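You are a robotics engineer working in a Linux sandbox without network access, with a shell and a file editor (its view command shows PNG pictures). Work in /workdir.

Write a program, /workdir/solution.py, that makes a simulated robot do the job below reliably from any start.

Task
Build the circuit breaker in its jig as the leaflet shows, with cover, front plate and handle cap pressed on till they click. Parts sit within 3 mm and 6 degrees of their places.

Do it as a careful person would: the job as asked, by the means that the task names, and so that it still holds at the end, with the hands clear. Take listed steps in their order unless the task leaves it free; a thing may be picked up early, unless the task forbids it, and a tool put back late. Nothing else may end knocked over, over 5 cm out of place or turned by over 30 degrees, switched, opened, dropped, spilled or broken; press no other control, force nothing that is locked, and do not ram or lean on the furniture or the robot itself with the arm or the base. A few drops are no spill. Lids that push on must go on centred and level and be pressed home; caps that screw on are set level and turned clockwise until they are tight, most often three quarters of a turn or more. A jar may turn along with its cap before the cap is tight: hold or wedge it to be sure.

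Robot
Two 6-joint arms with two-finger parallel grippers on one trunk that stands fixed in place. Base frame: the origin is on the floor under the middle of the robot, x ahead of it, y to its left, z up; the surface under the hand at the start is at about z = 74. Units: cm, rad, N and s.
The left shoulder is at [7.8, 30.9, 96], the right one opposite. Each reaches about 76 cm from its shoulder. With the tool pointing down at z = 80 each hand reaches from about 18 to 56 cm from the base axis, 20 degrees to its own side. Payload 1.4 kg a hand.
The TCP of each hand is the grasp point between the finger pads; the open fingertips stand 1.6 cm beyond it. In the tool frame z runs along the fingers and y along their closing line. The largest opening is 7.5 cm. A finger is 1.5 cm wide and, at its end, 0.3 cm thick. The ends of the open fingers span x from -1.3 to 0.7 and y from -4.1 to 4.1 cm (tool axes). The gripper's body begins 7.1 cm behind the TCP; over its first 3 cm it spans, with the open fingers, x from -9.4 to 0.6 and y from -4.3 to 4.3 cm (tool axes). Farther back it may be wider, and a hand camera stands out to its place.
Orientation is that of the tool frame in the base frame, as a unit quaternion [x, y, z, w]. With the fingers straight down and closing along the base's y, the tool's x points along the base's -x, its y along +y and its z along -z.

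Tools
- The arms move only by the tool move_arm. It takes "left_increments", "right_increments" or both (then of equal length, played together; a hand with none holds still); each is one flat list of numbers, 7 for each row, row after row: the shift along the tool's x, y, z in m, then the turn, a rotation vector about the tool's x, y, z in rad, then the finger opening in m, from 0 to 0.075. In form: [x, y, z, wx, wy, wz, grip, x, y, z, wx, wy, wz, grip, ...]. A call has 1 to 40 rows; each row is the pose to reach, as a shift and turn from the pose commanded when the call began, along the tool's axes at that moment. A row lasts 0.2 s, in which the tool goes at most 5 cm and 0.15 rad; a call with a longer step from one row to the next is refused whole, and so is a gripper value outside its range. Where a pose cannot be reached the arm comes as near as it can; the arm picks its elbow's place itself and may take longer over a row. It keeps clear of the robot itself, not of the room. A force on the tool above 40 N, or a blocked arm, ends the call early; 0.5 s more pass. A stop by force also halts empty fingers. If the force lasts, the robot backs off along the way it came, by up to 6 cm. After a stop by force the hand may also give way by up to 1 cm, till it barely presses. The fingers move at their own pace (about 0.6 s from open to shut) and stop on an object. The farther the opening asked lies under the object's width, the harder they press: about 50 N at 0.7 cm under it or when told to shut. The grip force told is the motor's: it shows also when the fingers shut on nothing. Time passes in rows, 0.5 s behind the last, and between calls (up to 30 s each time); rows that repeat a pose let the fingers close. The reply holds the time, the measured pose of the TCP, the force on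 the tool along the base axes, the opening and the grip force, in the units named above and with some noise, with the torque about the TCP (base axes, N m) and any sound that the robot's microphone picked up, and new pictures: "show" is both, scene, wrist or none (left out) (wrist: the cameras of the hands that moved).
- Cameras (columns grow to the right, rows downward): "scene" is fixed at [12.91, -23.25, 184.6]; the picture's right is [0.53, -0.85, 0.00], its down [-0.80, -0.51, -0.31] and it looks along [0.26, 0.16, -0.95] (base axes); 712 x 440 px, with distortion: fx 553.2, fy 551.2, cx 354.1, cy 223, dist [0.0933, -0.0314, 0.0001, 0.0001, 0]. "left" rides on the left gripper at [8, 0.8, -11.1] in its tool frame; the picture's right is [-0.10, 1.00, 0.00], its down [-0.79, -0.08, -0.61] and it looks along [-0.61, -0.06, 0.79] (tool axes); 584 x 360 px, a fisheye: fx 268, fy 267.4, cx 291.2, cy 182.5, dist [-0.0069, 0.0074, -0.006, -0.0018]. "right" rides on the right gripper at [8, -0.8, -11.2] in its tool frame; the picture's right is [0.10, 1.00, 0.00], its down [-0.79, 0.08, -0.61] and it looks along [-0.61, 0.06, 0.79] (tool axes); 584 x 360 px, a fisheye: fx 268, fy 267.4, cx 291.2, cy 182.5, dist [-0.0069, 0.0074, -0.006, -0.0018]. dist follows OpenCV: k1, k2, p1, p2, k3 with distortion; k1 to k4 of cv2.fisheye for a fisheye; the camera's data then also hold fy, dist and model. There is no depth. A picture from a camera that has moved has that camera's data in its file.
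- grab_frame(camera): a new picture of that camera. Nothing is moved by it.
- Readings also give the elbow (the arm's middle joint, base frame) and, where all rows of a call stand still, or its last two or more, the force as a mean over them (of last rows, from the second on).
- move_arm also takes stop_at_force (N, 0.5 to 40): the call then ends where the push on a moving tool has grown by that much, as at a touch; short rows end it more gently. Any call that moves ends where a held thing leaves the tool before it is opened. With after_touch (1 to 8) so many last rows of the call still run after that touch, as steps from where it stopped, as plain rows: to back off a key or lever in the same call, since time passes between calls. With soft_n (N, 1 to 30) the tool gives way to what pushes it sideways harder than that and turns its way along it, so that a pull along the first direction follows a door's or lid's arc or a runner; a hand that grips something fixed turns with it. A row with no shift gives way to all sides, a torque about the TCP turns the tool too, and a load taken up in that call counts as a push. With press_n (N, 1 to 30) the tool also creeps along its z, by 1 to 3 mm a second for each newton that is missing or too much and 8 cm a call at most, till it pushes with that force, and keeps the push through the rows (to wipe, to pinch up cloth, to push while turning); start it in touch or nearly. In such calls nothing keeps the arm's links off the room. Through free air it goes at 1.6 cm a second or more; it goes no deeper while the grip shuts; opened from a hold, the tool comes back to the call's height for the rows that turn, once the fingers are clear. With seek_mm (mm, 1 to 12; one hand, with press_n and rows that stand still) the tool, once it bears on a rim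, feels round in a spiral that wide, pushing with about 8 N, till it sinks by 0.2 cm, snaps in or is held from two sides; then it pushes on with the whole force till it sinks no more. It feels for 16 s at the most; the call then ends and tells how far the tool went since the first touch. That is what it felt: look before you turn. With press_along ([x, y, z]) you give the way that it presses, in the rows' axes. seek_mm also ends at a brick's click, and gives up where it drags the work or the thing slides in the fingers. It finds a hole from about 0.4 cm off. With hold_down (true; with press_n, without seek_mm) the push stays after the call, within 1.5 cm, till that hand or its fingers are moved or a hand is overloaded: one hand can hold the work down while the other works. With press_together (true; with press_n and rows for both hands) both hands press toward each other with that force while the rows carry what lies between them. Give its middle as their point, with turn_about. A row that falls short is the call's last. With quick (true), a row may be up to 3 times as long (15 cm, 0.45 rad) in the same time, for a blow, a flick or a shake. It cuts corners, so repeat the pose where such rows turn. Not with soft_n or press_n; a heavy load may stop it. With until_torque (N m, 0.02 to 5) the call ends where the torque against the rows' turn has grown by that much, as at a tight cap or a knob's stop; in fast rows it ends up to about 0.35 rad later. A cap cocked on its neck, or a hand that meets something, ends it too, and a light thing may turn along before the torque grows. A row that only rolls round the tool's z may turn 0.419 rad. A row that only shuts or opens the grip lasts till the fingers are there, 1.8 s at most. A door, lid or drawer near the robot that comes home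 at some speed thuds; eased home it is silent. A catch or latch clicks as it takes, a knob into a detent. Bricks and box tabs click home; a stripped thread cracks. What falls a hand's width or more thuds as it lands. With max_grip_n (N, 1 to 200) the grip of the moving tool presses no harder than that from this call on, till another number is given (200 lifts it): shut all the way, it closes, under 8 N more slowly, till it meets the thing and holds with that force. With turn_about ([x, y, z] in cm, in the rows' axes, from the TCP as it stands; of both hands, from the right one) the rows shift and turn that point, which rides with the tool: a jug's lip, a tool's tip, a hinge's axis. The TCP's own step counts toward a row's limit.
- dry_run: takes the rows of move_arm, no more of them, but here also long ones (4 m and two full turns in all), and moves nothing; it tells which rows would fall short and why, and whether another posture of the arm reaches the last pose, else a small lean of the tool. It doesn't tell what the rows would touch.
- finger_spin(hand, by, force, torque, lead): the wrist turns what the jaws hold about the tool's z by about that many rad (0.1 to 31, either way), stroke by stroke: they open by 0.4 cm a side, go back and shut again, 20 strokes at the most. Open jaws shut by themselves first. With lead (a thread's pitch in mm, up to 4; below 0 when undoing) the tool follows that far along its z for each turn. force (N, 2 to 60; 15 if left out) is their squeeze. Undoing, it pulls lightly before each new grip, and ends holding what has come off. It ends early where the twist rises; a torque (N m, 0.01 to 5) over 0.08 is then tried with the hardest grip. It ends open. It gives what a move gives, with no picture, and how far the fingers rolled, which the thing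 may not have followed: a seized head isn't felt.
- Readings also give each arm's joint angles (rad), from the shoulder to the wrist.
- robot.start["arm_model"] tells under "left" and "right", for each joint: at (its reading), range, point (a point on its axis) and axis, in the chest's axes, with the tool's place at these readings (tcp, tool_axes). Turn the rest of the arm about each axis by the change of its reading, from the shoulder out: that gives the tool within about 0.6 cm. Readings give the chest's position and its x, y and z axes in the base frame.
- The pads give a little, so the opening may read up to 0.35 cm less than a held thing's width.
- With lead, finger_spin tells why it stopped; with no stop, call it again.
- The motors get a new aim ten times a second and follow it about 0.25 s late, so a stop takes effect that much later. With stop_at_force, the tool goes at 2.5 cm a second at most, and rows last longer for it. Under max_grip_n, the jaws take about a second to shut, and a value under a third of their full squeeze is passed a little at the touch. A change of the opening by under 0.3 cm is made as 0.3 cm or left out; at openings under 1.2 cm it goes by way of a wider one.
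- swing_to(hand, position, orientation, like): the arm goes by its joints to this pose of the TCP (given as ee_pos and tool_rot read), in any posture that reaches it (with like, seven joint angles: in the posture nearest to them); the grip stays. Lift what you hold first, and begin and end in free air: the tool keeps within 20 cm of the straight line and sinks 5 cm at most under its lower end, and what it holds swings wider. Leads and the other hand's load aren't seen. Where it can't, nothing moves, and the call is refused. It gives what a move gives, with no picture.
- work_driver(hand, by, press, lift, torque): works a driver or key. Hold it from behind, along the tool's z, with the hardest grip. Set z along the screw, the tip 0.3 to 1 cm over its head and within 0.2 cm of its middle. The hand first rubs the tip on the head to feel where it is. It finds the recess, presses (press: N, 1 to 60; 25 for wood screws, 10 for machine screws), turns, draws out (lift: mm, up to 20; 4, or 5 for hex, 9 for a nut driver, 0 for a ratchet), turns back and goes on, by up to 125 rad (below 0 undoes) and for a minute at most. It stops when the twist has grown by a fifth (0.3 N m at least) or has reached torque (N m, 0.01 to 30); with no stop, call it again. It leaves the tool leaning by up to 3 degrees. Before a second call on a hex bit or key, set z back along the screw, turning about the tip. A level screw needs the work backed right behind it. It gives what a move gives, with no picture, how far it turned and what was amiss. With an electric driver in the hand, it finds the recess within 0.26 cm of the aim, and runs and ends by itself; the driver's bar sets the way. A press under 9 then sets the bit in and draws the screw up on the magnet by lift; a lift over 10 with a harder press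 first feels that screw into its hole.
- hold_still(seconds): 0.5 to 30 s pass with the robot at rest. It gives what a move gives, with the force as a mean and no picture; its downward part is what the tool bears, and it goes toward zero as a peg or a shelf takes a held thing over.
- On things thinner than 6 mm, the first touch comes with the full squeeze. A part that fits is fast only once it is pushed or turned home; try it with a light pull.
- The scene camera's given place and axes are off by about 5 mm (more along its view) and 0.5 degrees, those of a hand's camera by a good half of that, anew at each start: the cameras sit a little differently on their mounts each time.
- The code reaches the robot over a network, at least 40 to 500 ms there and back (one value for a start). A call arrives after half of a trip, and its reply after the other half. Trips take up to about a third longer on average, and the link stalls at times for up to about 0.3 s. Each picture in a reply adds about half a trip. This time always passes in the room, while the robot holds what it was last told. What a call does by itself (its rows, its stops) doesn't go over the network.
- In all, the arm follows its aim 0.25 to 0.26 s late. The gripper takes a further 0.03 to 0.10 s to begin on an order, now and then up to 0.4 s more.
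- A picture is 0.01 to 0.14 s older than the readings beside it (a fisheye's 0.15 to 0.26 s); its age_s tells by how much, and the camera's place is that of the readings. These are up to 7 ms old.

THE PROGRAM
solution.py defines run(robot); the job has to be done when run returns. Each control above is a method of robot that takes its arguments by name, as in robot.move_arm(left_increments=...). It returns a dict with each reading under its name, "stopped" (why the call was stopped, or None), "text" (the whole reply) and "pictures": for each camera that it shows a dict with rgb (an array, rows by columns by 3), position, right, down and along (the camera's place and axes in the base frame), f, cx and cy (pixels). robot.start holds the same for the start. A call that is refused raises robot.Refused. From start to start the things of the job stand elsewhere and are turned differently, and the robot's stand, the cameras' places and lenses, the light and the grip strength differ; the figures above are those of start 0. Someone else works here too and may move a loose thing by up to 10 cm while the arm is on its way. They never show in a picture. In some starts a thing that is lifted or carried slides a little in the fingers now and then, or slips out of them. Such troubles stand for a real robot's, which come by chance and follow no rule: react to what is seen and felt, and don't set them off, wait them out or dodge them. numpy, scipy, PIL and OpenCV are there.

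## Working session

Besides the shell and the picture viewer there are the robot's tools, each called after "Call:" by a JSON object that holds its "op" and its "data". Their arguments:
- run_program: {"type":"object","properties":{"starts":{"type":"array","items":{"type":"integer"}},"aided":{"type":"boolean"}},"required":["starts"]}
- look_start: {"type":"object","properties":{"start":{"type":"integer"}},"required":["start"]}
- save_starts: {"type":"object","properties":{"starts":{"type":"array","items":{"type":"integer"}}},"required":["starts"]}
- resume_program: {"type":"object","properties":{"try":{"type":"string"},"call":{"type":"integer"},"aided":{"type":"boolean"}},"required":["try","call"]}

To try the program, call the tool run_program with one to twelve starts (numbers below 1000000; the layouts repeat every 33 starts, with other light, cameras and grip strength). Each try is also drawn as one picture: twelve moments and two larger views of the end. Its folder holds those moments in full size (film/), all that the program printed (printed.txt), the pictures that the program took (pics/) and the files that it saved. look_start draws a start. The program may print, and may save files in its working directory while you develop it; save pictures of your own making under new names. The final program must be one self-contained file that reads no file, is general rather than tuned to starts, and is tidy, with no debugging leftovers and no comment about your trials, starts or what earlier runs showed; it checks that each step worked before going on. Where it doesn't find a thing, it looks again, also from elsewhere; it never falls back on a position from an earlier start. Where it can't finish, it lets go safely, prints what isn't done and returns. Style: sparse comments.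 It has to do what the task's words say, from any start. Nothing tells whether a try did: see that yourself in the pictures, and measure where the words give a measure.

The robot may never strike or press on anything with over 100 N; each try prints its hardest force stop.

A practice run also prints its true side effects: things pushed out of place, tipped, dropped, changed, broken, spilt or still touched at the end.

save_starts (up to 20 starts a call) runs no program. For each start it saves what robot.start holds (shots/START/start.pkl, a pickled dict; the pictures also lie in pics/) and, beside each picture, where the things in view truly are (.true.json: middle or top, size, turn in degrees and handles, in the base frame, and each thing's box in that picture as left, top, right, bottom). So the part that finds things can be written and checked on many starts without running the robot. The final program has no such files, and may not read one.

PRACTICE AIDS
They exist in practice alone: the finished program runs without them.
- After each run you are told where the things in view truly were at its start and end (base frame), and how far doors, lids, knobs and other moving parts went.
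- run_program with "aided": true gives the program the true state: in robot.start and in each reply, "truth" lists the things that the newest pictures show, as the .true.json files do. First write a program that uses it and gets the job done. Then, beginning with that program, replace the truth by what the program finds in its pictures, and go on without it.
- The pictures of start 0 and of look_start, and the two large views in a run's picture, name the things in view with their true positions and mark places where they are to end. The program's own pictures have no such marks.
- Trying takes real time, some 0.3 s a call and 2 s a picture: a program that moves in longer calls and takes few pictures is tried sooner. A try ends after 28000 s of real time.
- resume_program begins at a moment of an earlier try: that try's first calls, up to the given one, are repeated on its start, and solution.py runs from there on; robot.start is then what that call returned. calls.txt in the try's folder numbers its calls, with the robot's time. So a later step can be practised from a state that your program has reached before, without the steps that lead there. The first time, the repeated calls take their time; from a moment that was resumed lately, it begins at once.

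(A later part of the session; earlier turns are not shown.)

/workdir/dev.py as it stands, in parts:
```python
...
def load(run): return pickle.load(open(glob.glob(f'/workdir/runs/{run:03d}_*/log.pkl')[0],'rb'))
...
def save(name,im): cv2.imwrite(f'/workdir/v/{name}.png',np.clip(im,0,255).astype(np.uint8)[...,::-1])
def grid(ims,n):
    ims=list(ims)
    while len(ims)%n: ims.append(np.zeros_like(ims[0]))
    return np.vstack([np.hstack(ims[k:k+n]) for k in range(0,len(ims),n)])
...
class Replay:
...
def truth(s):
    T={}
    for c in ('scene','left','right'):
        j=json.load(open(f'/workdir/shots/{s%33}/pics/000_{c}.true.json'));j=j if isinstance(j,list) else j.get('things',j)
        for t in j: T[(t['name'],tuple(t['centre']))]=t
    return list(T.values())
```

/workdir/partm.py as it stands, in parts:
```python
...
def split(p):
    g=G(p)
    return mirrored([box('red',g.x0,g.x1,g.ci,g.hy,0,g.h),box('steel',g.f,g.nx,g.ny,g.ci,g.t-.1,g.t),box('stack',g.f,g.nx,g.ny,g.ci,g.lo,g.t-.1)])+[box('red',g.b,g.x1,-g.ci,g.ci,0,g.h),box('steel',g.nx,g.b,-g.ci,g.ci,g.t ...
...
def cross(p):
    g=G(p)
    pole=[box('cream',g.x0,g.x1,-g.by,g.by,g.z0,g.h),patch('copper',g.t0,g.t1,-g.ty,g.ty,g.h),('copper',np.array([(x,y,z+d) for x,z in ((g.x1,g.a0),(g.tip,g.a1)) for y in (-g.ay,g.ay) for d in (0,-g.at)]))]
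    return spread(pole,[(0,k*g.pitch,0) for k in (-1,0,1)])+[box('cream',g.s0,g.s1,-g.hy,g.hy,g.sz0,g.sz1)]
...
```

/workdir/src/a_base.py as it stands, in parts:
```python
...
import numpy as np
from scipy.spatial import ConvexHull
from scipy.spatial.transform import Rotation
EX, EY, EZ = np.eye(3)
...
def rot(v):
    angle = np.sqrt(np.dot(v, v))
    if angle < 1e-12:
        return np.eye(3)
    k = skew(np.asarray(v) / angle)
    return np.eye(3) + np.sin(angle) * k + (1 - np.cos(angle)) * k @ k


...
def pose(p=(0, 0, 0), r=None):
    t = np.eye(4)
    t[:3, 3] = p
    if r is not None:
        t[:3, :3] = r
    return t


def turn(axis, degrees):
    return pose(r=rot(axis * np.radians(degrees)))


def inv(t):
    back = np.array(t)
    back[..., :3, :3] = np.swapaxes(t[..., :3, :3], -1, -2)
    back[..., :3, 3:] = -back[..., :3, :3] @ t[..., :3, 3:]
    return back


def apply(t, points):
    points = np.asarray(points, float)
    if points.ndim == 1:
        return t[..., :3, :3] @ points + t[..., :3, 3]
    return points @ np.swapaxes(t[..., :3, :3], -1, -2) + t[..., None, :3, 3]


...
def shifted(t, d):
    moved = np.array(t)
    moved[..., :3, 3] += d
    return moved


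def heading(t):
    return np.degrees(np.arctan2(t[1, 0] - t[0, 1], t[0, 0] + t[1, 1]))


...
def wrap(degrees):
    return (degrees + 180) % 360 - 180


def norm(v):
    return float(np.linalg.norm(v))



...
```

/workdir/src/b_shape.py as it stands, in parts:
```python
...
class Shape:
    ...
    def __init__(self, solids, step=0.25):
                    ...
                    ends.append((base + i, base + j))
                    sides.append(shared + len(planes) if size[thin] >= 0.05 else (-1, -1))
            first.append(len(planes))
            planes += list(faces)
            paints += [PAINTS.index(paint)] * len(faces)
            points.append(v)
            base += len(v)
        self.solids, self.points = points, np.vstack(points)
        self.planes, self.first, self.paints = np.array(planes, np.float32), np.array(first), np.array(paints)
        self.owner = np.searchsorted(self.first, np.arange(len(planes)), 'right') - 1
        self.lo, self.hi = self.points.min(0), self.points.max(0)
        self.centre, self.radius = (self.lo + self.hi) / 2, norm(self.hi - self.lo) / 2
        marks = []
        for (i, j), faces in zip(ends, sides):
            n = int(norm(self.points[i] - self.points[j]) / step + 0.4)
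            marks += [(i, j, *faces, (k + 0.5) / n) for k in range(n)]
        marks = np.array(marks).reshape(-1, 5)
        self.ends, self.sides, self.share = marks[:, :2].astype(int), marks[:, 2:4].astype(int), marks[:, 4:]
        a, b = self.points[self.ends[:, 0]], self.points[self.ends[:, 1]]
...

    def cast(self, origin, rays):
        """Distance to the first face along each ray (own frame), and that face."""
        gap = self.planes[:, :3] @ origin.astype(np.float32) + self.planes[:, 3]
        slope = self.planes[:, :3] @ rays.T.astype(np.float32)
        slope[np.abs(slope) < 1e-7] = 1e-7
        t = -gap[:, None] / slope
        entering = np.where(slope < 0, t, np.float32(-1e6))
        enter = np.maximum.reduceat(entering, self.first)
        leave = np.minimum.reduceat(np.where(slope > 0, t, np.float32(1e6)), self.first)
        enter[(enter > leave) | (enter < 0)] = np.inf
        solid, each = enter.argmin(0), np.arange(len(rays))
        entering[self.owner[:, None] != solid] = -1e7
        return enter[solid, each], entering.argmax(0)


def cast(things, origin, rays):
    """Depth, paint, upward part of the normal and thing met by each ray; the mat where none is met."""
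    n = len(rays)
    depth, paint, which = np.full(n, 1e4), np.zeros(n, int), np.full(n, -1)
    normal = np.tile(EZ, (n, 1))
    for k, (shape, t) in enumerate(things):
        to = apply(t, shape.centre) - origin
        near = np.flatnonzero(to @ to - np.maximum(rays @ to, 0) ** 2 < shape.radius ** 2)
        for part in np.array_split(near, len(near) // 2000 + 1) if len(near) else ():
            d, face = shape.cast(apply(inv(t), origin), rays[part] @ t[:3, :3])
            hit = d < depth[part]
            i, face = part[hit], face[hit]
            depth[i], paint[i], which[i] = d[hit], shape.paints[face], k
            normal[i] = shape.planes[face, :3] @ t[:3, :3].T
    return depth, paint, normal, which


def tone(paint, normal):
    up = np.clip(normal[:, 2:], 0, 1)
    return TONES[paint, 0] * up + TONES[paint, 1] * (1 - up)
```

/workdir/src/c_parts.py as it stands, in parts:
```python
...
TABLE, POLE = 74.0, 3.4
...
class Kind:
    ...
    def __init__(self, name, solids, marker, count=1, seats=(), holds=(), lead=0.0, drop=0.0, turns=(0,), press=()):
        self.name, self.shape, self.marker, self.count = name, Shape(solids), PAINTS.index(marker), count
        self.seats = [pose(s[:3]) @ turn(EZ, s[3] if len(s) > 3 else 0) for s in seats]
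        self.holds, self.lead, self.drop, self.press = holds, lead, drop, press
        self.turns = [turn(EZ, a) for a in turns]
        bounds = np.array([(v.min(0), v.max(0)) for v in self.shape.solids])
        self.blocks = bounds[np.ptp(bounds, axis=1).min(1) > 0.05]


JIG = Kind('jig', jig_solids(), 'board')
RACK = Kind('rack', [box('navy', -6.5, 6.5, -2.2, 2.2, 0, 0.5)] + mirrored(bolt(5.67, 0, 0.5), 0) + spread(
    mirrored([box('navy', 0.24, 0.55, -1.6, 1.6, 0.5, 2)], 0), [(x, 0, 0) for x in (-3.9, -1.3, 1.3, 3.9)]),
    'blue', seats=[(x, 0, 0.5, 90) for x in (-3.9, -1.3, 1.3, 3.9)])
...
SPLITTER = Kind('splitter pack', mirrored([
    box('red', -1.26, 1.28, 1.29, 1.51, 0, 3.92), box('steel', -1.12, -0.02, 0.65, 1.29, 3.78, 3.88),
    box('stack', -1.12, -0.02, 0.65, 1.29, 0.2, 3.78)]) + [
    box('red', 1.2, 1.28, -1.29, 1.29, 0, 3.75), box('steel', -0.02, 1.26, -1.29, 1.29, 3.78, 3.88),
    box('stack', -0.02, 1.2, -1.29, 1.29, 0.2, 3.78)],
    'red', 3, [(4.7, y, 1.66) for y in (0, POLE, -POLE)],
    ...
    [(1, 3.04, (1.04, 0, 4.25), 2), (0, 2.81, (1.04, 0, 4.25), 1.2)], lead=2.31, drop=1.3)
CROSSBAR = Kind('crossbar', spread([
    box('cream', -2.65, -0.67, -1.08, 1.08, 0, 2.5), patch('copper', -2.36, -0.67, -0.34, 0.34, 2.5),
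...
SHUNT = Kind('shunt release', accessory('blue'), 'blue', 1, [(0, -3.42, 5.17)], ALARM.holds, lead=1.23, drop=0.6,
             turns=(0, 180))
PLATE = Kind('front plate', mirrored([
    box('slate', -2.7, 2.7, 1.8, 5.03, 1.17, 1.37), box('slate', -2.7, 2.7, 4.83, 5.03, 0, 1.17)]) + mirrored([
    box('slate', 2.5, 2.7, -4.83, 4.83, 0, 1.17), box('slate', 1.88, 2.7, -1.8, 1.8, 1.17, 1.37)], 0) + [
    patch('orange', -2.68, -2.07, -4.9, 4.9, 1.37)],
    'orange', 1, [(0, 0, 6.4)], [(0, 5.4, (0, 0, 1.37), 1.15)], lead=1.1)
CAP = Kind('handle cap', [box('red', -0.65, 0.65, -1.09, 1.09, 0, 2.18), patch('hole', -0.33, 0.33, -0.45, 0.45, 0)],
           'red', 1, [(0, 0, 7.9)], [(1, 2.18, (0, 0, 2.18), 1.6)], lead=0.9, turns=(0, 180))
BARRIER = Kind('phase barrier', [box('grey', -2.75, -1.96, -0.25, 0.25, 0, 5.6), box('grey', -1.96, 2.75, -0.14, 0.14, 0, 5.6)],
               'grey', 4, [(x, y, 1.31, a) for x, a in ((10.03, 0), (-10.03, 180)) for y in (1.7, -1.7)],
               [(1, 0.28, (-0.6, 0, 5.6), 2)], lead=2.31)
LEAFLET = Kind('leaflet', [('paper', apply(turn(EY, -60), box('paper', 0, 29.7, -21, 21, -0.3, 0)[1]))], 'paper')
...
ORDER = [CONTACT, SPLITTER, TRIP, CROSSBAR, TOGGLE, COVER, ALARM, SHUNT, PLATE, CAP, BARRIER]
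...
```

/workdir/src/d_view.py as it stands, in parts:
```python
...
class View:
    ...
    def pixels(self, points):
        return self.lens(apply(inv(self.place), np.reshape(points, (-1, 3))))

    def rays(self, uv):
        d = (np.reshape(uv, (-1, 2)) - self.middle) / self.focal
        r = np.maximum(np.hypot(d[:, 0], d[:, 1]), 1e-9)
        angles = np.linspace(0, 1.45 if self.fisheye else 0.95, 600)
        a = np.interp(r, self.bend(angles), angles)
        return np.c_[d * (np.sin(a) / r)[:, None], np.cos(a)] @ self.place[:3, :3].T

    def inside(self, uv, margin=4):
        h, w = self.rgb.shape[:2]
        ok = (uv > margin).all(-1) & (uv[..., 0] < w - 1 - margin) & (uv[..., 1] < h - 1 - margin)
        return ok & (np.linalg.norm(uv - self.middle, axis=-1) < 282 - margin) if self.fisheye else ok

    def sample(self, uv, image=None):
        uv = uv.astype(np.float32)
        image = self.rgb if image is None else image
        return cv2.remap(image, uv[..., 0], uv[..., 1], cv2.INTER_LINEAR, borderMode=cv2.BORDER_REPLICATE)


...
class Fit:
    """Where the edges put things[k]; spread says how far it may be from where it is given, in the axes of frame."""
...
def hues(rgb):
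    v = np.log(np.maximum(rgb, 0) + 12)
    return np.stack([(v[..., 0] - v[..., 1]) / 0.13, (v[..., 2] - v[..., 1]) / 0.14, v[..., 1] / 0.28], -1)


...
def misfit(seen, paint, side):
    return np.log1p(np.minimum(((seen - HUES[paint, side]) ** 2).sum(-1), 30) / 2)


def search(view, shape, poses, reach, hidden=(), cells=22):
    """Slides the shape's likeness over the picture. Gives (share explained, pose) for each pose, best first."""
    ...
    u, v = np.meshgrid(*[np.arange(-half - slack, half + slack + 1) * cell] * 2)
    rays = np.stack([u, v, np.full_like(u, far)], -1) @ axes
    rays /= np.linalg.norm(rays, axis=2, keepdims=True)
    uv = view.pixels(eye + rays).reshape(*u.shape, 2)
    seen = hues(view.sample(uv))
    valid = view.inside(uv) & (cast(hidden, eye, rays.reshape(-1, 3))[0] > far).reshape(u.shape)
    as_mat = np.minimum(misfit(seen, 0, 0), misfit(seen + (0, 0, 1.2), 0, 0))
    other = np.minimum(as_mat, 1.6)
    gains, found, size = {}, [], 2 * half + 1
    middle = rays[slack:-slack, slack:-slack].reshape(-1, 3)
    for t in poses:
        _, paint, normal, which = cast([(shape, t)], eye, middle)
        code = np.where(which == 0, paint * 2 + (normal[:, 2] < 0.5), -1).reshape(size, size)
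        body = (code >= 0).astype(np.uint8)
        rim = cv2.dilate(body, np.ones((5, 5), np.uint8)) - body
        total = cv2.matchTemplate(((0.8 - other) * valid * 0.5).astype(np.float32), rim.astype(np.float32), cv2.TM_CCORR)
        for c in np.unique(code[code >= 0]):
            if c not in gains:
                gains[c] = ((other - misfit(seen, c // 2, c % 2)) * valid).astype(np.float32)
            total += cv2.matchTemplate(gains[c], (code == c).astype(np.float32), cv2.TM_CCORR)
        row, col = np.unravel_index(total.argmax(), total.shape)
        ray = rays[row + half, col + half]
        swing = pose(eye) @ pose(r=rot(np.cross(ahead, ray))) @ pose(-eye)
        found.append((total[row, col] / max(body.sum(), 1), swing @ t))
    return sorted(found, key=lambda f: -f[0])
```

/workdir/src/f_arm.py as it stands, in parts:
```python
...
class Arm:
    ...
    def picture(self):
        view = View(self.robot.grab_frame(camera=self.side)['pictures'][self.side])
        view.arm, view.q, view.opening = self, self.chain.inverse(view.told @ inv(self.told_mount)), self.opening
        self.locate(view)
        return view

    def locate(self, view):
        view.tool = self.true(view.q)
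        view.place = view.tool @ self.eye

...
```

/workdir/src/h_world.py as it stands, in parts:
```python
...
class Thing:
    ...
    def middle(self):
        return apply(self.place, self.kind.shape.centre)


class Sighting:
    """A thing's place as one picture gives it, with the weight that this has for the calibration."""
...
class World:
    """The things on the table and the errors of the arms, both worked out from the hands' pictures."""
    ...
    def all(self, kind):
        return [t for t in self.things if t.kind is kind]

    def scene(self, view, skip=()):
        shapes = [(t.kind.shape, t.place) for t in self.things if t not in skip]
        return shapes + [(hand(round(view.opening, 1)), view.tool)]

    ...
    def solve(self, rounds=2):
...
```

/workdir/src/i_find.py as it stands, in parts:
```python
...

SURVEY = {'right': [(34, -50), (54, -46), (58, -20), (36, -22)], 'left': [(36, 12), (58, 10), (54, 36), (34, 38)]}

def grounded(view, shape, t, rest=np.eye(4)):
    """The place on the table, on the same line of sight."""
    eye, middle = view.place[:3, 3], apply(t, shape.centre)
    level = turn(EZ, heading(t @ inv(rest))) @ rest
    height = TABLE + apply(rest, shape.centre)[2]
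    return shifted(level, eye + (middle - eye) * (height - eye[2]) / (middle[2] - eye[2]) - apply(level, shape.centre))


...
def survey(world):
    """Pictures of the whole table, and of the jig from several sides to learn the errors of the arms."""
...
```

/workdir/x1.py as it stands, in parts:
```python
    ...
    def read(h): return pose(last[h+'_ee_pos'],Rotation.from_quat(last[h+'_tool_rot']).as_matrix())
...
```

View /workdir/v/a.png

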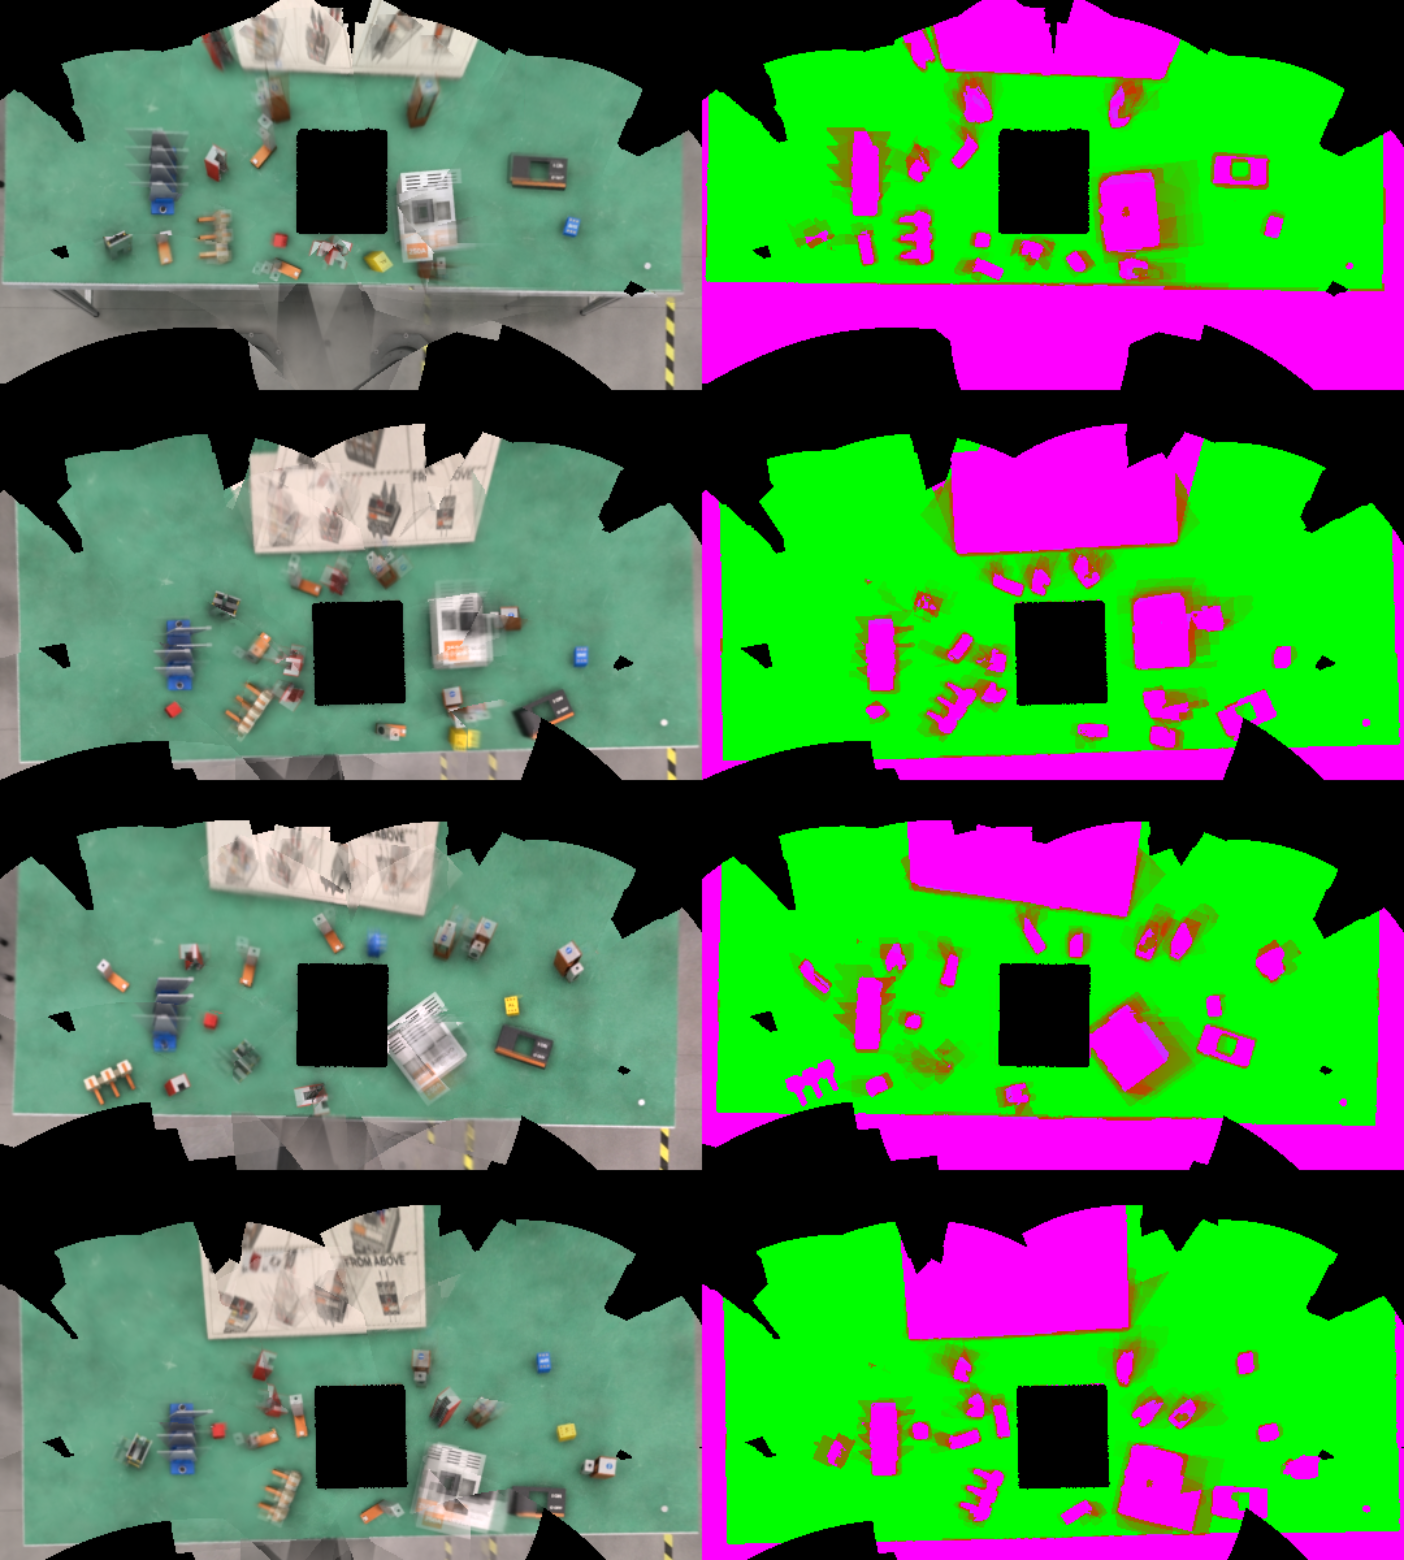

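```bash
cd /workdir && python - <<'E'
p='src/c_parts.py';s=open(p).read()
s=s.replace('''        self.blocks = bounds[np.ptp(bounds, axis=1).min(1) > 0.05]
''','''        bulk = np.ptp(bounds, axis=1).prod(1)
        self.balance = bulk @ bounds.mean(1) / bulk.sum()
        faces = np.unique(ConvexHull(self.shape.points).equations.round(4), axis=0)
        heights = -faces[:, :3] @ self.balance - faces[:, 3]
        stable = (heights[:, None] * (faces[:, :3] @ faces[:, :3].T) <= heights + 1e-3).all(1)
        self.rests = [np.eye(4)]
        for face in faces[stable & (faces[:, 2] > -0.99)]:
            axis = np.cross(EZ, face[:3]) if face[2] < 0.999 else EY
            self.rests.append(pose((0, 0, -face[3]), rot(axis / norm(axis) * np.arccos(-face[2]))))
''')
open(p,'w').write(s)
p='src/i_find.py';s=open(p).read()
s=s.replace("[(34, -50), (54, -46), (58, -20), (36, -22)], 'left': [(36, 12), (58, 10), (54, 36), (34, 38)]","[(30, -48), (54, -46), (58, -20), (31, -18)], 'left': [(31, 10), (58, 10), (54, 36), (30, 36)]")
s+='''

CELL = 0.25
GROUND = np.stack(np.meshgrid(np.arange(16, 90, CELL), np.arange(-76, 60, CELL), [TABLE], indexing='ij'), -1)[:, :, 0]


def clutter(world, views, height):
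    """For each spot of the table, the share of the views in which something unknown shows there in place of the mat."""
    mat, other, points = np.zeros(GROUND.shape[:2]), np.zeros(GROUND.shape[:2]), GROUND + (0, 0, height)
    for view in views:
        view.arm.locate(view)
        eye, (h, w) = view.place[:3, 3], view.rgb.shape[:2]
        coarse = np.stack(np.meshgrid(np.arange(0, w, 3), np.arange(0, h, 3)), -1)
        known = (cast(world.scene(view), eye, view.rays(coarse))[3] >= 0).reshape(coarse.shape[:2])
        known = cv2.dilate(known.astype(np.uint8), np.ones((3, 3), np.uint8))
        uv, far = view.pixels(points).reshape(*mat.shape, 2), np.linalg.norm(points - eye, axis=2)
        weight = (view.inside(uv) & (far < 52) & (view.sample(uv / 3, known) == 0)) * (30 / far) ** 4
        r, g, b = np.moveaxis(view.sample(uv) + 6, -1, 0)
        green = (g > 1.28 * r) & (g > 1.08 * b) & (g < 1.6 * b) & (g > 45)
        mat, other = mat + weight * green, other + weight * ~green
    return (other / (mat + other + 0.02)).astype(np.float32), (mat / (mat + other + 0.02)).astype(np.float32)


def find_leaflet(world, views):
    other, mat = clutter(world, views, 0.3)
    u, v = np.meshgrid(np.arange(-52, 53) * CELL, np.arange(-100, 101) * CELL, indexing='ij')
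    found = []
    for angle in np.radians(np.arange(-24, 25, 1.0)):
        x, y = u * np.cos(angle) + v * np.sin(angle), np.abs(v * np.cos(angle) - u * np.sin(angle))
        mask = (np.abs(x) < 2) * (y < 21) * np.sign(x) + (x > 0) * (x < 2) * (np.abs(y - 21.3) < 2) * np.sign(21.3 - y) * 3
        match = cv2.matchTemplate(other - mat, mask.astype(np.float32), cv2.TM_CCORR) / np.abs(mask).sum()
        i, j = np.unravel_index(match.argmax(), match.shape)
        found.append((match[i, j], pose(GROUND[i + 52, j + 100], rot(EZ * angle))))
    score, place = max(found, key=lambda f: f[0])
    if score > 0.45:
        world.things.append(Thing(LEAFLET, place))


def blobs(world, views):
    """Spots on the mat where something stands that is not known yet."""
    other, mat = clutter(world, views, 0.5)
    table = np.zeros(mat.shape, np.uint8)
    plain = cv2.erode((mat > 0.7).astype(np.uint8), np.ones((5, 5), np.uint8))
    if plain.any():
        cv2.fillConvexPoly(table, cv2.convexHull(cv2.findNonZero(plain)), 1)
    other = np.maximum(other, 0.8 * clutter(world, views, 4)[0]) * cv2.erode(table, np.ones((5, 5), np.uint8))
    smooth, wide, spots = cv2.GaussianBlur(other, (0, 0), 3), cv2.GaussianBlur(other, (0, 0), 8), []
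    smooth += wide
    while len(spots) < 60 and smooth.max() > 0.45:
        i, j = np.unravel_index(smooth.argmax(), smooth.shape)
        spots.append(GROUND[i, j])
        cv2.circle(smooth, (int(j), int(i)), int(12 + 30 * max(wide[i, j] - 0.6, 0)), 0, -1)
    return spots


def clearest(world, views, point, radius, skip=()):
    probes = point + np.array([(0, 0, 0), (1, 0, 0), (-1, 0, 0), (0, 1, 0), (0, -1, 0)]) * radius * 0.7
    ranks = []
    for view in views:
        eye = view.place[:3, 3]
        far = np.linalg.norm(probes - eye, axis=1)
        clear = view.inside(view.pixels(probes)) & (far < 56)
        if clear.any():
            clear &= cast(world.scene(view, skip), eye, (probes - eye) / far[:, None])[0] > far - 0.5
        ranks.append(clear.mean() ** 2 * 20 / far[0] * (clear.mean() > 0.5))
    return [views[i] for i in np.argsort(ranks)[::-1] if ranks[i] > 0]


def shows(view, paint, point, radius):
    steps = np.linspace(-radius, radius, 41) * view.focal[0] / norm(point - view.place[:3, 3])
    seen = hues(view.sample(view.pixels(point) + np.stack(np.meshgrid(steps, steps), -1)))
    return (np.minimum(misfit(seen, paint, 0), misfit(seen, paint, 1)) < 0.8).mean() * 4 * radius ** 2 > 0.5


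def judge(world, thing, views, reach=0.7, skip=()):
    """How well the views agree with a thing, by colours and by edges, and each view's fit."""
    shape, scores, fits = thing.kind.shape, [], []
    for view in views:
        hidden = world.scene(view, [thing, *skip])
        likeness, guess = search(view, shape, [thing.place], reach, hidden)[0]
        fit = Fit(view, [(shape, thing.place)] + hidden, 0, (0.6, 0.6, 0.15, 0.008, 0.008, 0.15), (4, 3, 2, 2), guess=guess)
        scores.append(likeness + fit.score)
        fits.append(fit)
    return np.mean(scores), fits


def recognise(world, views, kind, spot, reach, rests, skip=()):
    """The best reading of what stands at a spot as a thing of this kind: (score, thing, sightings)."""
    shape, best = kind.shape, (0, None, [])
    views = clearest(world, views, spot + EZ * 1.5, min(shape.radius, 3), skip)[:3]
    if not views or not shows(views[0], kind.marker, spot + EZ * 1.5, shape.radius + reach / 2):
        return best
    for rest in rests:
        poses = [turn(EZ, a) @ rest for a in range(0, 360, 15)]
        poses = [shifted(t, spot - apply(t, shape.centre) * (1, 1, 0)) for t in poses]
        tried, found = [], search(views[0], shape, poses, reach, world.scene(views[0], skip))
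        for likeness, t in found:
            angle = heading(t @ inv(rest))
            if len(tried) == 3 or likeness < max(found[0][0] - 0.25, 0.1):
                break
            if all(abs(wrap(angle - a)) > 35 for a in tried):
                tried.append(angle)
                thing = Thing(kind, grounded(views[0], shape, t, rest))
                thing.place = grounded(views[0], shape, judge(world, thing, views[:1], 0.3, skip)[1][0].place, rest)
                score, fits = judge(world, thing, views, 1.0, skip)
                if score > best[0]:
                    best = score, thing, [Sighting(v, thing, f) for v, f in zip(views, fits) if f.score > 0.5]
    return best


def overlap(a, b):
    def foot(t):
        return cv2.convexHull(apply(t.place, t.kind.shape.points)[:, :2].astype(np.float32))

    return cv2.intersectConvexConvex(foot(a), foot(b))[0] > 0.25 * min(cv2.contourArea(foot(t)) for t in (a, b))


def missing(world):
    held = [arm.held.kind for arm in world.arms if arm.held]
    return [k for k in [RACK] + ORDER if len(world.all(k)) + held.count(k) < k.count]


def detect(world, views, fallen=False):
    """Finds the things that are still missing in these views."""
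    for least in (1.2, 1.0, 0.85):
        kinds = [k for k in missing(world) if k is not BARRIER or fallen]
        if not kinds:
            return
        found = []
        for spot, kind in itertools.product(blobs(world, views), kinds):
            rests = kind.rests if fallen or kind is CAP else kind.rests[:1]
            found.append(recognise(world, views, kind, spot, 1.5 + kind.shape.radius * 0.4, rests))
        for score, thing, sightings in sorted(found, key=lambda f: -f[0]):
            if score > least and thing.kind in missing(world) and not any(
                    overlap(thing, t) for t in world.things if t.kind is not LEAFLET):
                thing.score = score
                world.things.append(thing)
                world.sightings += sightings
                if thing.kind is RACK:
                    world.things += [Thing(BARRIER, thing.place @ seat) for seat in RACK.seats]
        world.solve(3)
'''
open(p,'w').write(s)
E
cat > t2.py <<'E'
from dev import *
def compare(w,s):
    T=truth(s);j=w.all(JIG)[0].place
    P=[];Q=[];out=[]
    for t in T:
        c=[x for x in w.things if x.kind.name==t['name']]
        if not c: out.append('MISSING '+t['name']);continue
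        x=min(c,key=lambda x:norm(x.middle[:2]-t['centre'][:2]))
        if norm(x.middle[:2]-t['centre'][:2])>4: out.append('MISSING '+t['name']+str(t['centre']));continue
        P.append(x.middle[:2]);Q.append(t['centre'][:2]);e=wrap((heading(x.place)-heading(j)-t['yaw']-90)*len(x.kind.turns))/len(x.kind.turns)
        if abs(e)>4: out.append(f'{x.kind.name} yaw {e:.0f}')
    R=rot(-EZ*np.radians(heading(j)))[:2,:2];d=np.array(P)@R.T-Q;d-=d.mean(0)
    print(s,'missing',[k.name for k in missing(w)],'maxerr',np.linalg.norm(d,axis=1).max().round(2),out)
    print('   ',' '.join(f'{t.kind.name[:4]}{t.score:.2f}' for t in w.things if hasattr(t,'score')))
if __name__=='__main__':
  for f in sorted(glob.glob('runs/01[01]_*')):
    s=int(f.split('start')[1])
    if len(sys.argv)>1 and str(s) not in sys.argv[1:]: continue
    w=World(Replay(pickle.load(open(f+'/log.pkl','rb'))));V=survey(w);t0=time.time()
    find_leaflet(w,V);detect(w,V);print(round(time.time()-t0),'s',[(t.place[:2,3],round(heading(t.place))) for t in w.all(LEAFLET)]);compare(w,s)
E
python -c "
from dev import *
for k in ORDER: print(k.name,k.balance,[np.round(r[2,:],1) for r in k.rests])"; python t2.py 13 31
```

```text
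fixed contact [ 1.347 -0.     1.242] [array([0., 0., 1., 0.]), array([ 0.6,  0. , -0.8,  1.9]), array([ 0.,  1., -0.,  1.]), array([ 0., -1., -0.,  1.]), array([-1. ,  0. ,  0. ,  2.8])]
splitter pack [0.224 0.    2.019] [array([0., 0., 1., 0.]), array([1. , 0. , 0. , 1.3]), array([0. , 1. , 0. , 1.5]), array([-0. ,  0. , -1. ,  3.9]), array([ 0. , -1. ,  0. ,  1.5]), array([-1. ,  0. ,  0. ,  1.3])]
trip unit [0.413 0.    2.076] [array([0., 0., 1., 0.]), array([ 1. ,  0. , -0. ,  2.5]), array([1. , 0. , 0. , 2.4]), array([ 1. ,  0. , -0. ,  2.5]), array([ 1. , -0. , -0. ,  2.5]), array([ 0.5,  0. , -0.9,  4. ]), array([ 0. ,  0. , -1. ,  4.3]), array([0. , 1. , 0. , 1.5]), array([ 0. , -1. ,  0. ,  1.5]), array([-1. ,  0. ,  0. ,  2.4])]
crossbar [-1.371 -0.     1.054] [array([0., 0., 1., 0.]), array([1. , 0. , 0. , 2.6]), array([0. , 1. , 0. , 4.9]), array([-0. ,  0. , -1. ,  2.5]), array([ 0. , -1. ,  0. ,  4.9]), array([-0.3,  1. , -0. ,  4.4]), array([-0.3, -1. , -0. ,  4.4]), array([-0.3,  0.9, -0.2,  4.6]), array([-0.3, -0.9, -0.2,  4.6]), array([-1. ,  0. ,  0. ,  2.6])]
toggle mechanism [0.005 0.    3.374] [array([0., 0., 1., 0.]), array([1. , 0. , 0. , 2.1]), array([ 0.8,  0. , -0.6,  4.4]), array([0. , 1. , 0. , 1.5]), array([-0. ,  0. , -1. ,  7.4]), array([ 0. , -1. ,  0. ,  1.5]), array([-0.9,  0. , -0.5,  4.1]), array([-1. ,  0. ,  0. ,  2.1])]
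cover [-0.001  0.001  2.317] [array([0., 0., 1., 0.]), array([1. , 0. , 0. , 6.3]), array([0. , 1. , 0. , 5.3]), array([0. , 0.9, 0.4, 4.5]), array([-0. ,  0. , -1. ,  5.1]), array([ 0. , -0.9,  0.4,  4.5]), array([ 0. , -1. ,  0. ,  5.3]), array([-1. ,  0. ,  0. ,  6.3])]
alarm switch [0.    0.    1.075] [array([0., 0., 1., 0.]), array([1. , 0. , 0. , 1.5]), array([0. , 1. , 0. , 1.1]), array([-0. ,  0. , -1. ,  2.2]), array([ 0. , -1. ,  0. ,  1.1]), array([-1. ,  0. ,  0. ,  1.5])]
shunt release [0.    0.    1.075] [array([0., 0., 1., 0.]), array([1. , 0. , 0. , 1.5]), array([0. , 1. , 0. , 1.1]), array([-0. ,  0. , -1. ,  2.2]), array([ 0. , -1. ,  0. ,  1.1]), array([-1. ,  0. ,  0. ,  1.5])]
front plate [-0.019  0.     0.956] [array([0., 0., 1., 0.]), array([1. , 0. , 0. , 2.7]), array([0., 1., 0., 5.]), array([ 0., -1.,  0.,  5.]), array([-0. ,  0. , -1. ,  1.4]), array([-1. ,  0. ,  0. ,  2.7])]
handle cap [0.    0.    1.088] [array([0., 0., 1., 0.]), array([1. , 0. , 0. , 0.6]), array([0. , 1. , 0. , 1.1]), array([-0. ,  0. , -1. ,  2.2]), array([ 0. , -1. ,  0. ,  1.1]), array([-1. ,  0. ,  0. ,  0.6])]
phase barrier [-0.239  0.     2.8  ] [array([0., 0., 1., 0.]), array([1. , 0. , 0. , 2.8]), array([-0. ,  0. , -1. ,  5.6]), array([-0. ,  1. ,  0. ,  0.2]), array([-0. , -1. ,  0. ,  0.2]), array([-1. ,  0. ,  0. ,  2.8])]Traceback (most recent call last):
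  File "/workdir/t2.py", line 19, in <module>
    w=World(Replay(pickle.load(open(f+'/log.pkl','rb'))));V=survey(w);t0=time.time()
                                                            ~~~~~~^^^
  File "/workdir/src/i_find.py", line 55, in survey
    mine = [v for x, y in SURVEY[arm.side] for v in world.look(arm, (x, y, TABLE), 31)]
                                                    ~~~~~~~~~~^^^^^^^^^^^^^^^^^^^^^^^^
  File "/workdir/src/h_world.py", line 130, in look
    self.travel(arm, goal)
    ~~~~~~~~~~~^^^^^^^^^^^
  File "/workdir/src/h_world.py", line 102, in travel
    self.drive(arm, goal, grip, speed)
    ~~~~~~~~~~^^^^^^^^^^^^^^^^^^^^^^^^
  File "/workdir/src/h_world.py", line 107, in drive
    stopped = arm.play(np.vstack([rows, rows[-1:]]), grip)['stopped']
              ~~~~~~~~^^^^^^^^^^^^^^^^^^^^^^^^^^^^^^^^^^^^
  File "/workdir/src/f_arm.py", line 71, in play
    reply = self.robot.move_arm(**{self.side + '_increments': [float(v) for v in rows]}, **options)
  File "/workdir/dev.py", line 48, in call
    assert n==name,(s.n,n,name)
           ^^^^^^^
AssertionError: (3, 'grab_frame', 'move_arm')
```

```bash
cd /workdir && python - <<'E'
p='src/c_parts.py';s=open(p).read()
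a=s.index("        self.rests = [np.eye(4)]");b=s.index("JIG = Kind")
s=s[:a]+'''        self.rests = [np.eye(4)]
        for face in faces[stable & (heights < 1.5 * self.balance[2])]:
            if all(rest[2, :3] @ face[:3] > -0.95 for rest in self.rests):
                axis = np.cross(EZ, face[:3]) if face[2] < 0.999 else EY
                self.rests.append(pose((0, 0, -face[3]), rot(axis / norm(axis) * np.arccos(-face[2]))))


'''+s[b:]
open(p,'w').write(s)
E
cat >> dev.py <<'E'
def surveyed(f):
    d=pickle.load(open(f+'/log.pkl','rb'));G=[r for n,k,r in d['log'] if n=='grab_frame']
    class R:
        start=d['start']
        def grab_frame(s,camera): return G.pop(0)
    w=World(R());w.look=lambda arm,*a:[arm.picture()] if G and arm.side in G[0]['pictures'] else []
    return w,survey(w)
E
sed -i "s/w=World(Replay(pickle.load(open(f+'\/log.pkl','rb'))));V=survey(w);/w,V=surveyed(f);/" t2.py
python -c "
from dev import *
for k in ORDER: print(k.name,[np.round(r[2,:],1).tolist() for r in k.rests],[round(apply(r,k.shape.points)[:,2].min(),2) for r in k.rests][-1])"; export OMP_NUM_THREADS=1 OPENBLAS_NUM_THREADS=1; python t2.py 13 31
```

```text
fixed contact [[0.0, 0.0, 1.0, 0.0], [0.6, 0.0, -0.8, 1.9], [0.0, 1.0, -0.0, 1.0], [0.0, -1.0, -0.0, 1.0], [-1.0, 0.0, 0.0, 2.8]] -0.0
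splitter pack [[0.0, 0.0, 1.0, 0.0], [1.0, 0.0, 0.0, 1.3], [0.0, 1.0, 0.0, 1.5], [-0.0, 0.0, -1.0, 3.9], [0.0, -1.0, 0.0, 1.5], [-1.0, 0.0, 0.0, 1.3]] 0.0
trip unit [[0.0, 0.0, 1.0, 0.0], [1.0, 0.0, -0.0, 2.5], [0.5, 0.0, -0.9, 4.0], [0.0, 0.0, -1.0, 4.3], [0.0, 1.0, 0.0, 1.5], [0.0, -1.0, 0.0, 1.5], [-1.0, 0.0, 0.0, 2.4]] 0.0
crossbar [[0.0, 0.0, 1.0, 0.0], [1.0, 0.0, 0.0, 2.6], [-0.0, 0.0, -1.0, 2.5]] 0.0
toggle mechanism [[0.0, 0.0, 1.0, 0.0], [1.0, 0.0, 0.0, 2.1], [0.8, 0.0, -0.6, 4.4], [0.0, 1.0, 0.0, 1.5], [-0.0, 0.0, -1.0, 7.4], [0.0, -1.0, 0.0, 1.5], [-0.9, 0.0, -0.5, 4.1], [-1.0, 0.0, 0.0, 2.1]] 0.0
cover [[0.0, 0.0, 1.0, 0.0], [-0.0, 0.0, -1.0, 5.1]] 0.0
alarm switch [[0.0, 0.0, 1.0, 0.0], [1.0, 0.0, 0.0, 1.5], [0.0, 1.0, 0.0, 1.1], [-0.0, 0.0, -1.0, 2.2], [0.0, -1.0, 0.0, 1.1], [-1.0, 0.0, 0.0, 1.5]] 0.0
shunt release [[0.0, 0.0, 1.0, 0.0], [1.0, 0.0, 0.0, 1.5], [0.0, 1.0, 0.0, 1.1], [-0.0, 0.0, -1.0, 2.2], [0.0, -1.0, 0.0, 1.1], [-1.0, 0.0, 0.0, 1.5]] 0.0
front plate [[0.0, 0.0, 1.0, 0.0], [-0.0, 0.0, -1.0, 1.4]] -0.0
handle cap [[0.0, 0.0, 1.0, 0.0], [1.0, 0.0, 0.0, 0.6], [0.0, 1.0, 0.0, 1.1], [-0.0, 0.0, -1.0, 2.2], [0.0, -1.0, 0.0, 1.1], [-1.0, 0.0, 0.0, 0.6]] 0.0
phase barrier [[0.0, 0.0, 1.0, 0.0], [1.0, 0.0, 0.0, 2.8], [-0.0, 0.0, -1.0, 5.6], [-0.0, 1.0, 0.0, 0.2], [-0.0, -1.0, 0.0, 0.2], [-1.0, 0.0, 0.0, 2.8]] 0.0
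74 s [(array([75.75, -8.  ]), -2)]
13 missing ['rack', 'front plate', 'phase barrier'] maxerr 0.74 ['MISSING contact crossbar', 'MISSING phase barrier', 'MISSING phase barrier', 'MISSING phase barrier']
    cove2.04 cros1.91 fixe1.83 fixe1.72 trip1.71 spli1.58 spli1.55 fixe1.51 togg1.47 spli1.40 shun1.38 trip1.27 trip1.24 alar1.19 hand1.18
62 s [(array([ 59.25, -10.5 ]), 3)]
31 missing ['rack', 'splitter pack', 'phase barrier'] maxerr 0.3 ['MISSING splitter pack[32.9, 2.7, 76.0]', 'MISSING splitter pack[53.1, -6.6, 76.0]', 'MISSING contact crossbar', 'MISSING phase barrier', 'MISSING phase barrier', 'MISSING phase barrier']
    cove2.11 cros1.93 trip1.82 fixe1.79 fixe1.74 fixe1.72 togg1.50 trip1.48 trip1.44 alar1.35 hand1.34 shun1.26 fron1.25 spli1.22
```

```bash
cd /workdir && sed -i "s/Kind('crossbar'/Kind('contact crossbar'/" src/c_parts.py && export OMP_NUM_THREADS=1 OPENBLAS_NUM_THREADS=1; python -m cProfile -s tottime t2.py 31 | head -30
```

```text
70 s [(array([ 59.25, -10.5 ]), 3)]
31 missing ['rack', 'splitter pack', 'phase barrier'] maxerr 0.31 ['MISSING splitter pack[32.9, 2.7, 76.0]', 'MISSING splitter pack[53.1, -6.6, 76.0]', 'MISSING phase barrier', 'MISSING phase barrier', 'MISSING phase barrier']
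    cove2.11 cont1.93 trip1.82 fixe1.79 fixe1.74 fixe1.72 togg1.50 trip1.48 trip1.44 alar1.35 hand1.34 shun1.26 fron1.25 spli1.22
         10560584 function calls (10514255 primitive calls) in 77.671 seconds

   Ordered by: internal time

   ncalls  tottime  percall  cumtime  percall filename:lineno(function)
    51712   20.680    0.000   20.680    0.000 {matchTemplate}
    91886   20.596    0.000   20.596    0.000 {method 'reduceat' of 'numpy.ufunc' objects}
    45943   11.675    0.000   34.900    0.001 b_shape.py:84(cast)
    23164    2.865    0.000   40.119    0.002 b_shape.py:99(cast)
   166388    2.362    0.000    2.362    0.000 {method 'reduce' of 'numpy.ufunc' objects}
    56876    1.957    0.000    1.957    0.000 {method 'argmax' of 'numpy.ndarray' objects}
     1138    1.181    0.001   46.078    0.040 d_view.py:148(search)
    33092    1.161    0.000    1.568    0.000 d_view.py:27(lens)
     3406    1.064    0.000    2.998    0.001 d_view.py:83(measure)
    12114    0.843    0.000    0.843    0.000 {remap}
   164641    0.767    0.000    0.830    0.000 a_base.py:54(apply)
    46162    0.519    0.000    0.519    0.000 {method 'argmin' of 'numpy.ndarray' objects}
    41719    0.511    0.000    0.511    0.000 d_view.py:20(bend)
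     8627    0.467    0.000    1.103    0.000 d_view.py:35(rays)
    79157    0.433    0.000    0.590    0.000 a_base.py:47(inv)
      843    0.427    0.001   18.270    0.022 d_view.py:114(__init__)
    23581    0.405    0.000    1.249    0.000 numeric.py:1556(cross)
    23784    0.369    0.000    0.530    0.000 a_base.py:19(rot)
     1703    0.364    0.000   14.098    0.008 d_view.py:56(__init__)
    53131    0.361    0.000    1.358    0.000 _linalg.py:2623(norm)
        7    0.359    0.051    8.707    1.244 i_find.py:74(clutter)
    10981    0.353    0.000    0.988    0.000 d_view.py:144(misfit)
```

```bash
cd /workdir && python - <<'E'
p='src/b_shape.py';s=open(p).read()
s=s.replace('''        self.planes, self.first, self.paints = np.array(planes, np.float32), np.array(first), np.array(paints)
        self.owner = np.searchsorted(self.first, np.arange(len(planes)), 'right') - 1
''','''        self.planes, self.paints, counts = np.array(planes), np.array(paints), np.diff(first + [len(planes)])
        self.groups = [np.array(first)[counts == n, None] + np.arange(n) for n in np.unique(counts)]
''')
a=s.index("    def cast(self, origin, rays):");b=s.index("def cast(things")
s=s[:a]+'''    def cast(self, origin, rays):
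        """Distance to the first face along each ray (own frame), and that face."""
        gap = self.planes[:, :3] @ origin + self.planes[:, 3]
        scaled = (-self.planes[:, :3] / np.where(gap == 0, 1e-9, gap)[:, None]).astype(np.float32)
        rays = np.ascontiguousarray(rays.T, np.float32)
        nearest, face = np.full(rays.shape[1], 1e-6, np.float32), np.zeros(rays.shape[1], int)
        for group in self.groups:
            ranked = np.take_along_axis(group, np.argsort(-gap[group], 1), 1)
            count = np.maximum((gap[group] > 0).sum(1, keepdims=True), 1)
            front = np.take_along_axis(ranked, np.minimum(np.arange(count.max()), count - 1), 1).T
            back = np.take_along_axis(ranked, np.maximum(np.arange(count.min(), group.shape[1]), count), 1).T
            entering = (scaled[front.ravel()] @ rays).reshape(*front.shape, -1)  # inverse distances
            enter = entering.min(0)
            enter *= enter > (scaled[back.ravel()] @ rays).reshape(*back.shape, -1).max(0)
            i = np.flatnonzero(enter.max(0) > nearest)
            solid = enter[:, i].argmax(0)
            nearest[i], face[i] = enter[solid, i], front[entering[:, solid, i].argmin(0), solid]
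        return 1 / nearest, face


'''+s[b:]
open(p,'w').write(s)
p='src/d_view.py';s=open(p).read()
a=s.index("    gains, found, size = {}");b=s.index("        row, col = np.unravel")
s=s[:a]+'''    gains, found, size, padded = {}, [], 2 * half + 1, [fft.next_fast_len(len(u), True)] * 2
    middle = rays[slack:-slack, slack:-slack].reshape(-1, 3)
    for t in poses:
        _, paint, normal, which = cast([(shape, t)], eye, middle)
        code = np.where(which == 0, paint * 2 + (normal[:, 2] < 0.5), -2).reshape(size, size)
        body = (code >= 0).astype(np.uint8)
        code[cv2.dilate(body, np.ones((5, 5), np.uint8)) > body] = -1
        codes = np.unique(code[code > -2])
        for c in set(codes) - set(gains):
            gain = other - misfit(seen, c // 2, c % 2) if c >= 0 else 0.4 - other / 2
            gains[c] = fft.rfft2((gain * valid).astype(np.float32), padded)
        masks = fft.rfft2((code == codes[:, None, None]).astype(np.float32), padded).conj()
        total = fft.irfft2(sum(gains[c] * mask for c, mask in zip(codes, masks)), padded)[:2 * slack + 1, :2 * slack + 1]
'''+s[b:]
open(p,'w').write(s)
p='src/a_base.py';s=open(p).read()
s=s.replace("from scipy.spatial import C","from scipy import fft\nfrom scipy.spatial import C")
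open(p,'w').write(s)
E
export OMP_NUM_THREADS=1 OPENBLAS_NUM_THREADS=1; python -m cProfile -s cumtime t2.py 31 | head -30
cat > t3.py <<'E'
from dev import *
def render(v,things):
    u,vv=np.meshgrid(np.arange(584),np.arange(360));d,p,n,w=cast(things,v.place[:3,3],v.rays(np.stack([u,vv],-1)));return tone(p,n).reshape(360,584,3)
def crop(im,c,w,size=200):
    s=size/w;o=np.array(c)-w/2;return cv2.warpAffine(np.float32(im),np.array([[s,0,-o[0]*s],[0,s,-o[1]*s]]),(size,size),flags=cv2.INTER_CUBIC)
if __name__=='__main__':
    w,V=surveyed('runs/010_start31');find_leaflet(w,V);ims=[]
    for kind,spot in ((SPLITTER,(32.2,2.3)),(SPLITTER,(52.4,-5.5)),(SPLITTER,(38,2.2)),(PLATE,(27,-43)),(CAP,(29,24.5)),(SHUNT,(38,-51))):
        spot=np.array([*spot,74.]);sc,t,S=recognise(w,V,kind,spot,2.5,kind.rests[:2 if kind is CAP else 1]);vs=clearest(w,V,spot+EZ*1.5,3)[:3]
        print(kind.name,sc,t and (t.middle,heading(t.place)))
        for v in vs:
            c=v.pixels(spot+EZ*1.5)[0];ims+=[crop(v.rgb,c,110),crop(render(v,[(kind.shape,t.place)] if t else []),c,110)]
            if t: print('   ',[(round(s,2),round(f[0].score,2)) for s,f in [judge(w,t,[v],1.)]])
    save('a',grid(ims,6))
E
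python t3.py
```

```text
26 s [(array([ 59.25, -10.5 ]), 3)]
31 missing ['rack', 'splitter pack', 'phase barrier'] maxerr 0.31 ['MISSING splitter pack[32.9, 2.7, 76.0]', 'MISSING splitter pack[53.1, -6.6, 76.0]', 'MISSING phase barrier', 'MISSING phase barrier', 'MISSING phase barrier']
    cove2.11 cont1.93 trip1.82 fixe1.79 fixe1.73 fixe1.73 togg1.50 trip1.48 trip1.43 alar1.35 hand1.34 shun1.26 fron1.26 spli1.22
         16717756 function calls (16670270 primitive calls) in 27.805 seconds

   Ordered by: cumulative time

   ncalls  tottime  percall  cumtime  percall filename:lineno(function)
    403/1    0.003    0.000   27.806   27.806 {built-in method builtins.exec}
        1    0.000    0.000   27.806   27.806 t2.py:1(<module>)
        1    0.009    0.009   24.979   24.979 i_find.py:190(detect)
      900    0.044    0.000   21.786    0.024 i_find.py:154(recognise)
      468    0.020    0.000   12.191    0.026 i_find.py:142(judge)
    22729    2.152    0.000   10.916    0.000 b_shape.py:104(cast)
      833    0.404    0.000   10.043    0.012 d_view.py:114(__init__)
     1120    0.732    0.001    9.034    0.008 d_view.py:148(search)
    45121    3.114    0.000    6.879    0.000 b_shape.py:84(cast)
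     1683    0.321    0.000    6.120    0.004 d_view.py:56(__init__)
        7    0.306    0.044    3.424    0.489 i_find.py:74(clutter)
   530206    3.113    0.000    3.113    0.000 {method 'reduce' of 'numpy.ufunc' objects}
      900    0.132    0.000    3.102    0.003 i_find.py:123(clearest)
        3    0.004    0.001    3.012    1.004 i_find.py:106(blobs)
     3366    1.034    0.000    2.845    0.001 d_view.py:83(measure)
    22343    0.024    0.000    1.744    0.000 _backend.py:18(__ua_function__)
        1    0.000    0.000    1.720    1.720 dev.py:57(surveyed)
        1    0.000    0.000    1.703    1.703 i_find.py:51(survey)
    19898    0.051    0.000    1.693    0.000 d_view.py:32(pixels)
    22343    0.045    0.000    1.690    0.000 _basic_backend.py:52(_execute_nD)
   182319    0.368    0.000    1.500    0.000 _shape_base_impl.py:61(take_along_axis)
    32874    1.079    0.000    1.472    0.000 d_view.py:27(lens)
splitter pack 0 None
splitter pack 0 None
splitter pack 0 None
front plate 0 None
handle cap 1.3104626648365725 (array([28.34 , 26.683, 74.65 ]), np.float64(36.130146171385235))
    [(np.float64(1.9), np.float64(0.97))]
    [(np.float64(0.88), np.float64(0.98))]
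    [(np.float64(1.24), np.float64(0.95))]
shunt release 1.2614333686436734 (array([ 38.23 , -51.63 ,  75.075]), np.float64(0.08631977447359074))
    [(np.float64(1.53), np.float64(0.94))]
    [(np.float64(1.32), np.float64(0.94))]
    [(np.float64(0.94), np.float64(0.83))]
```

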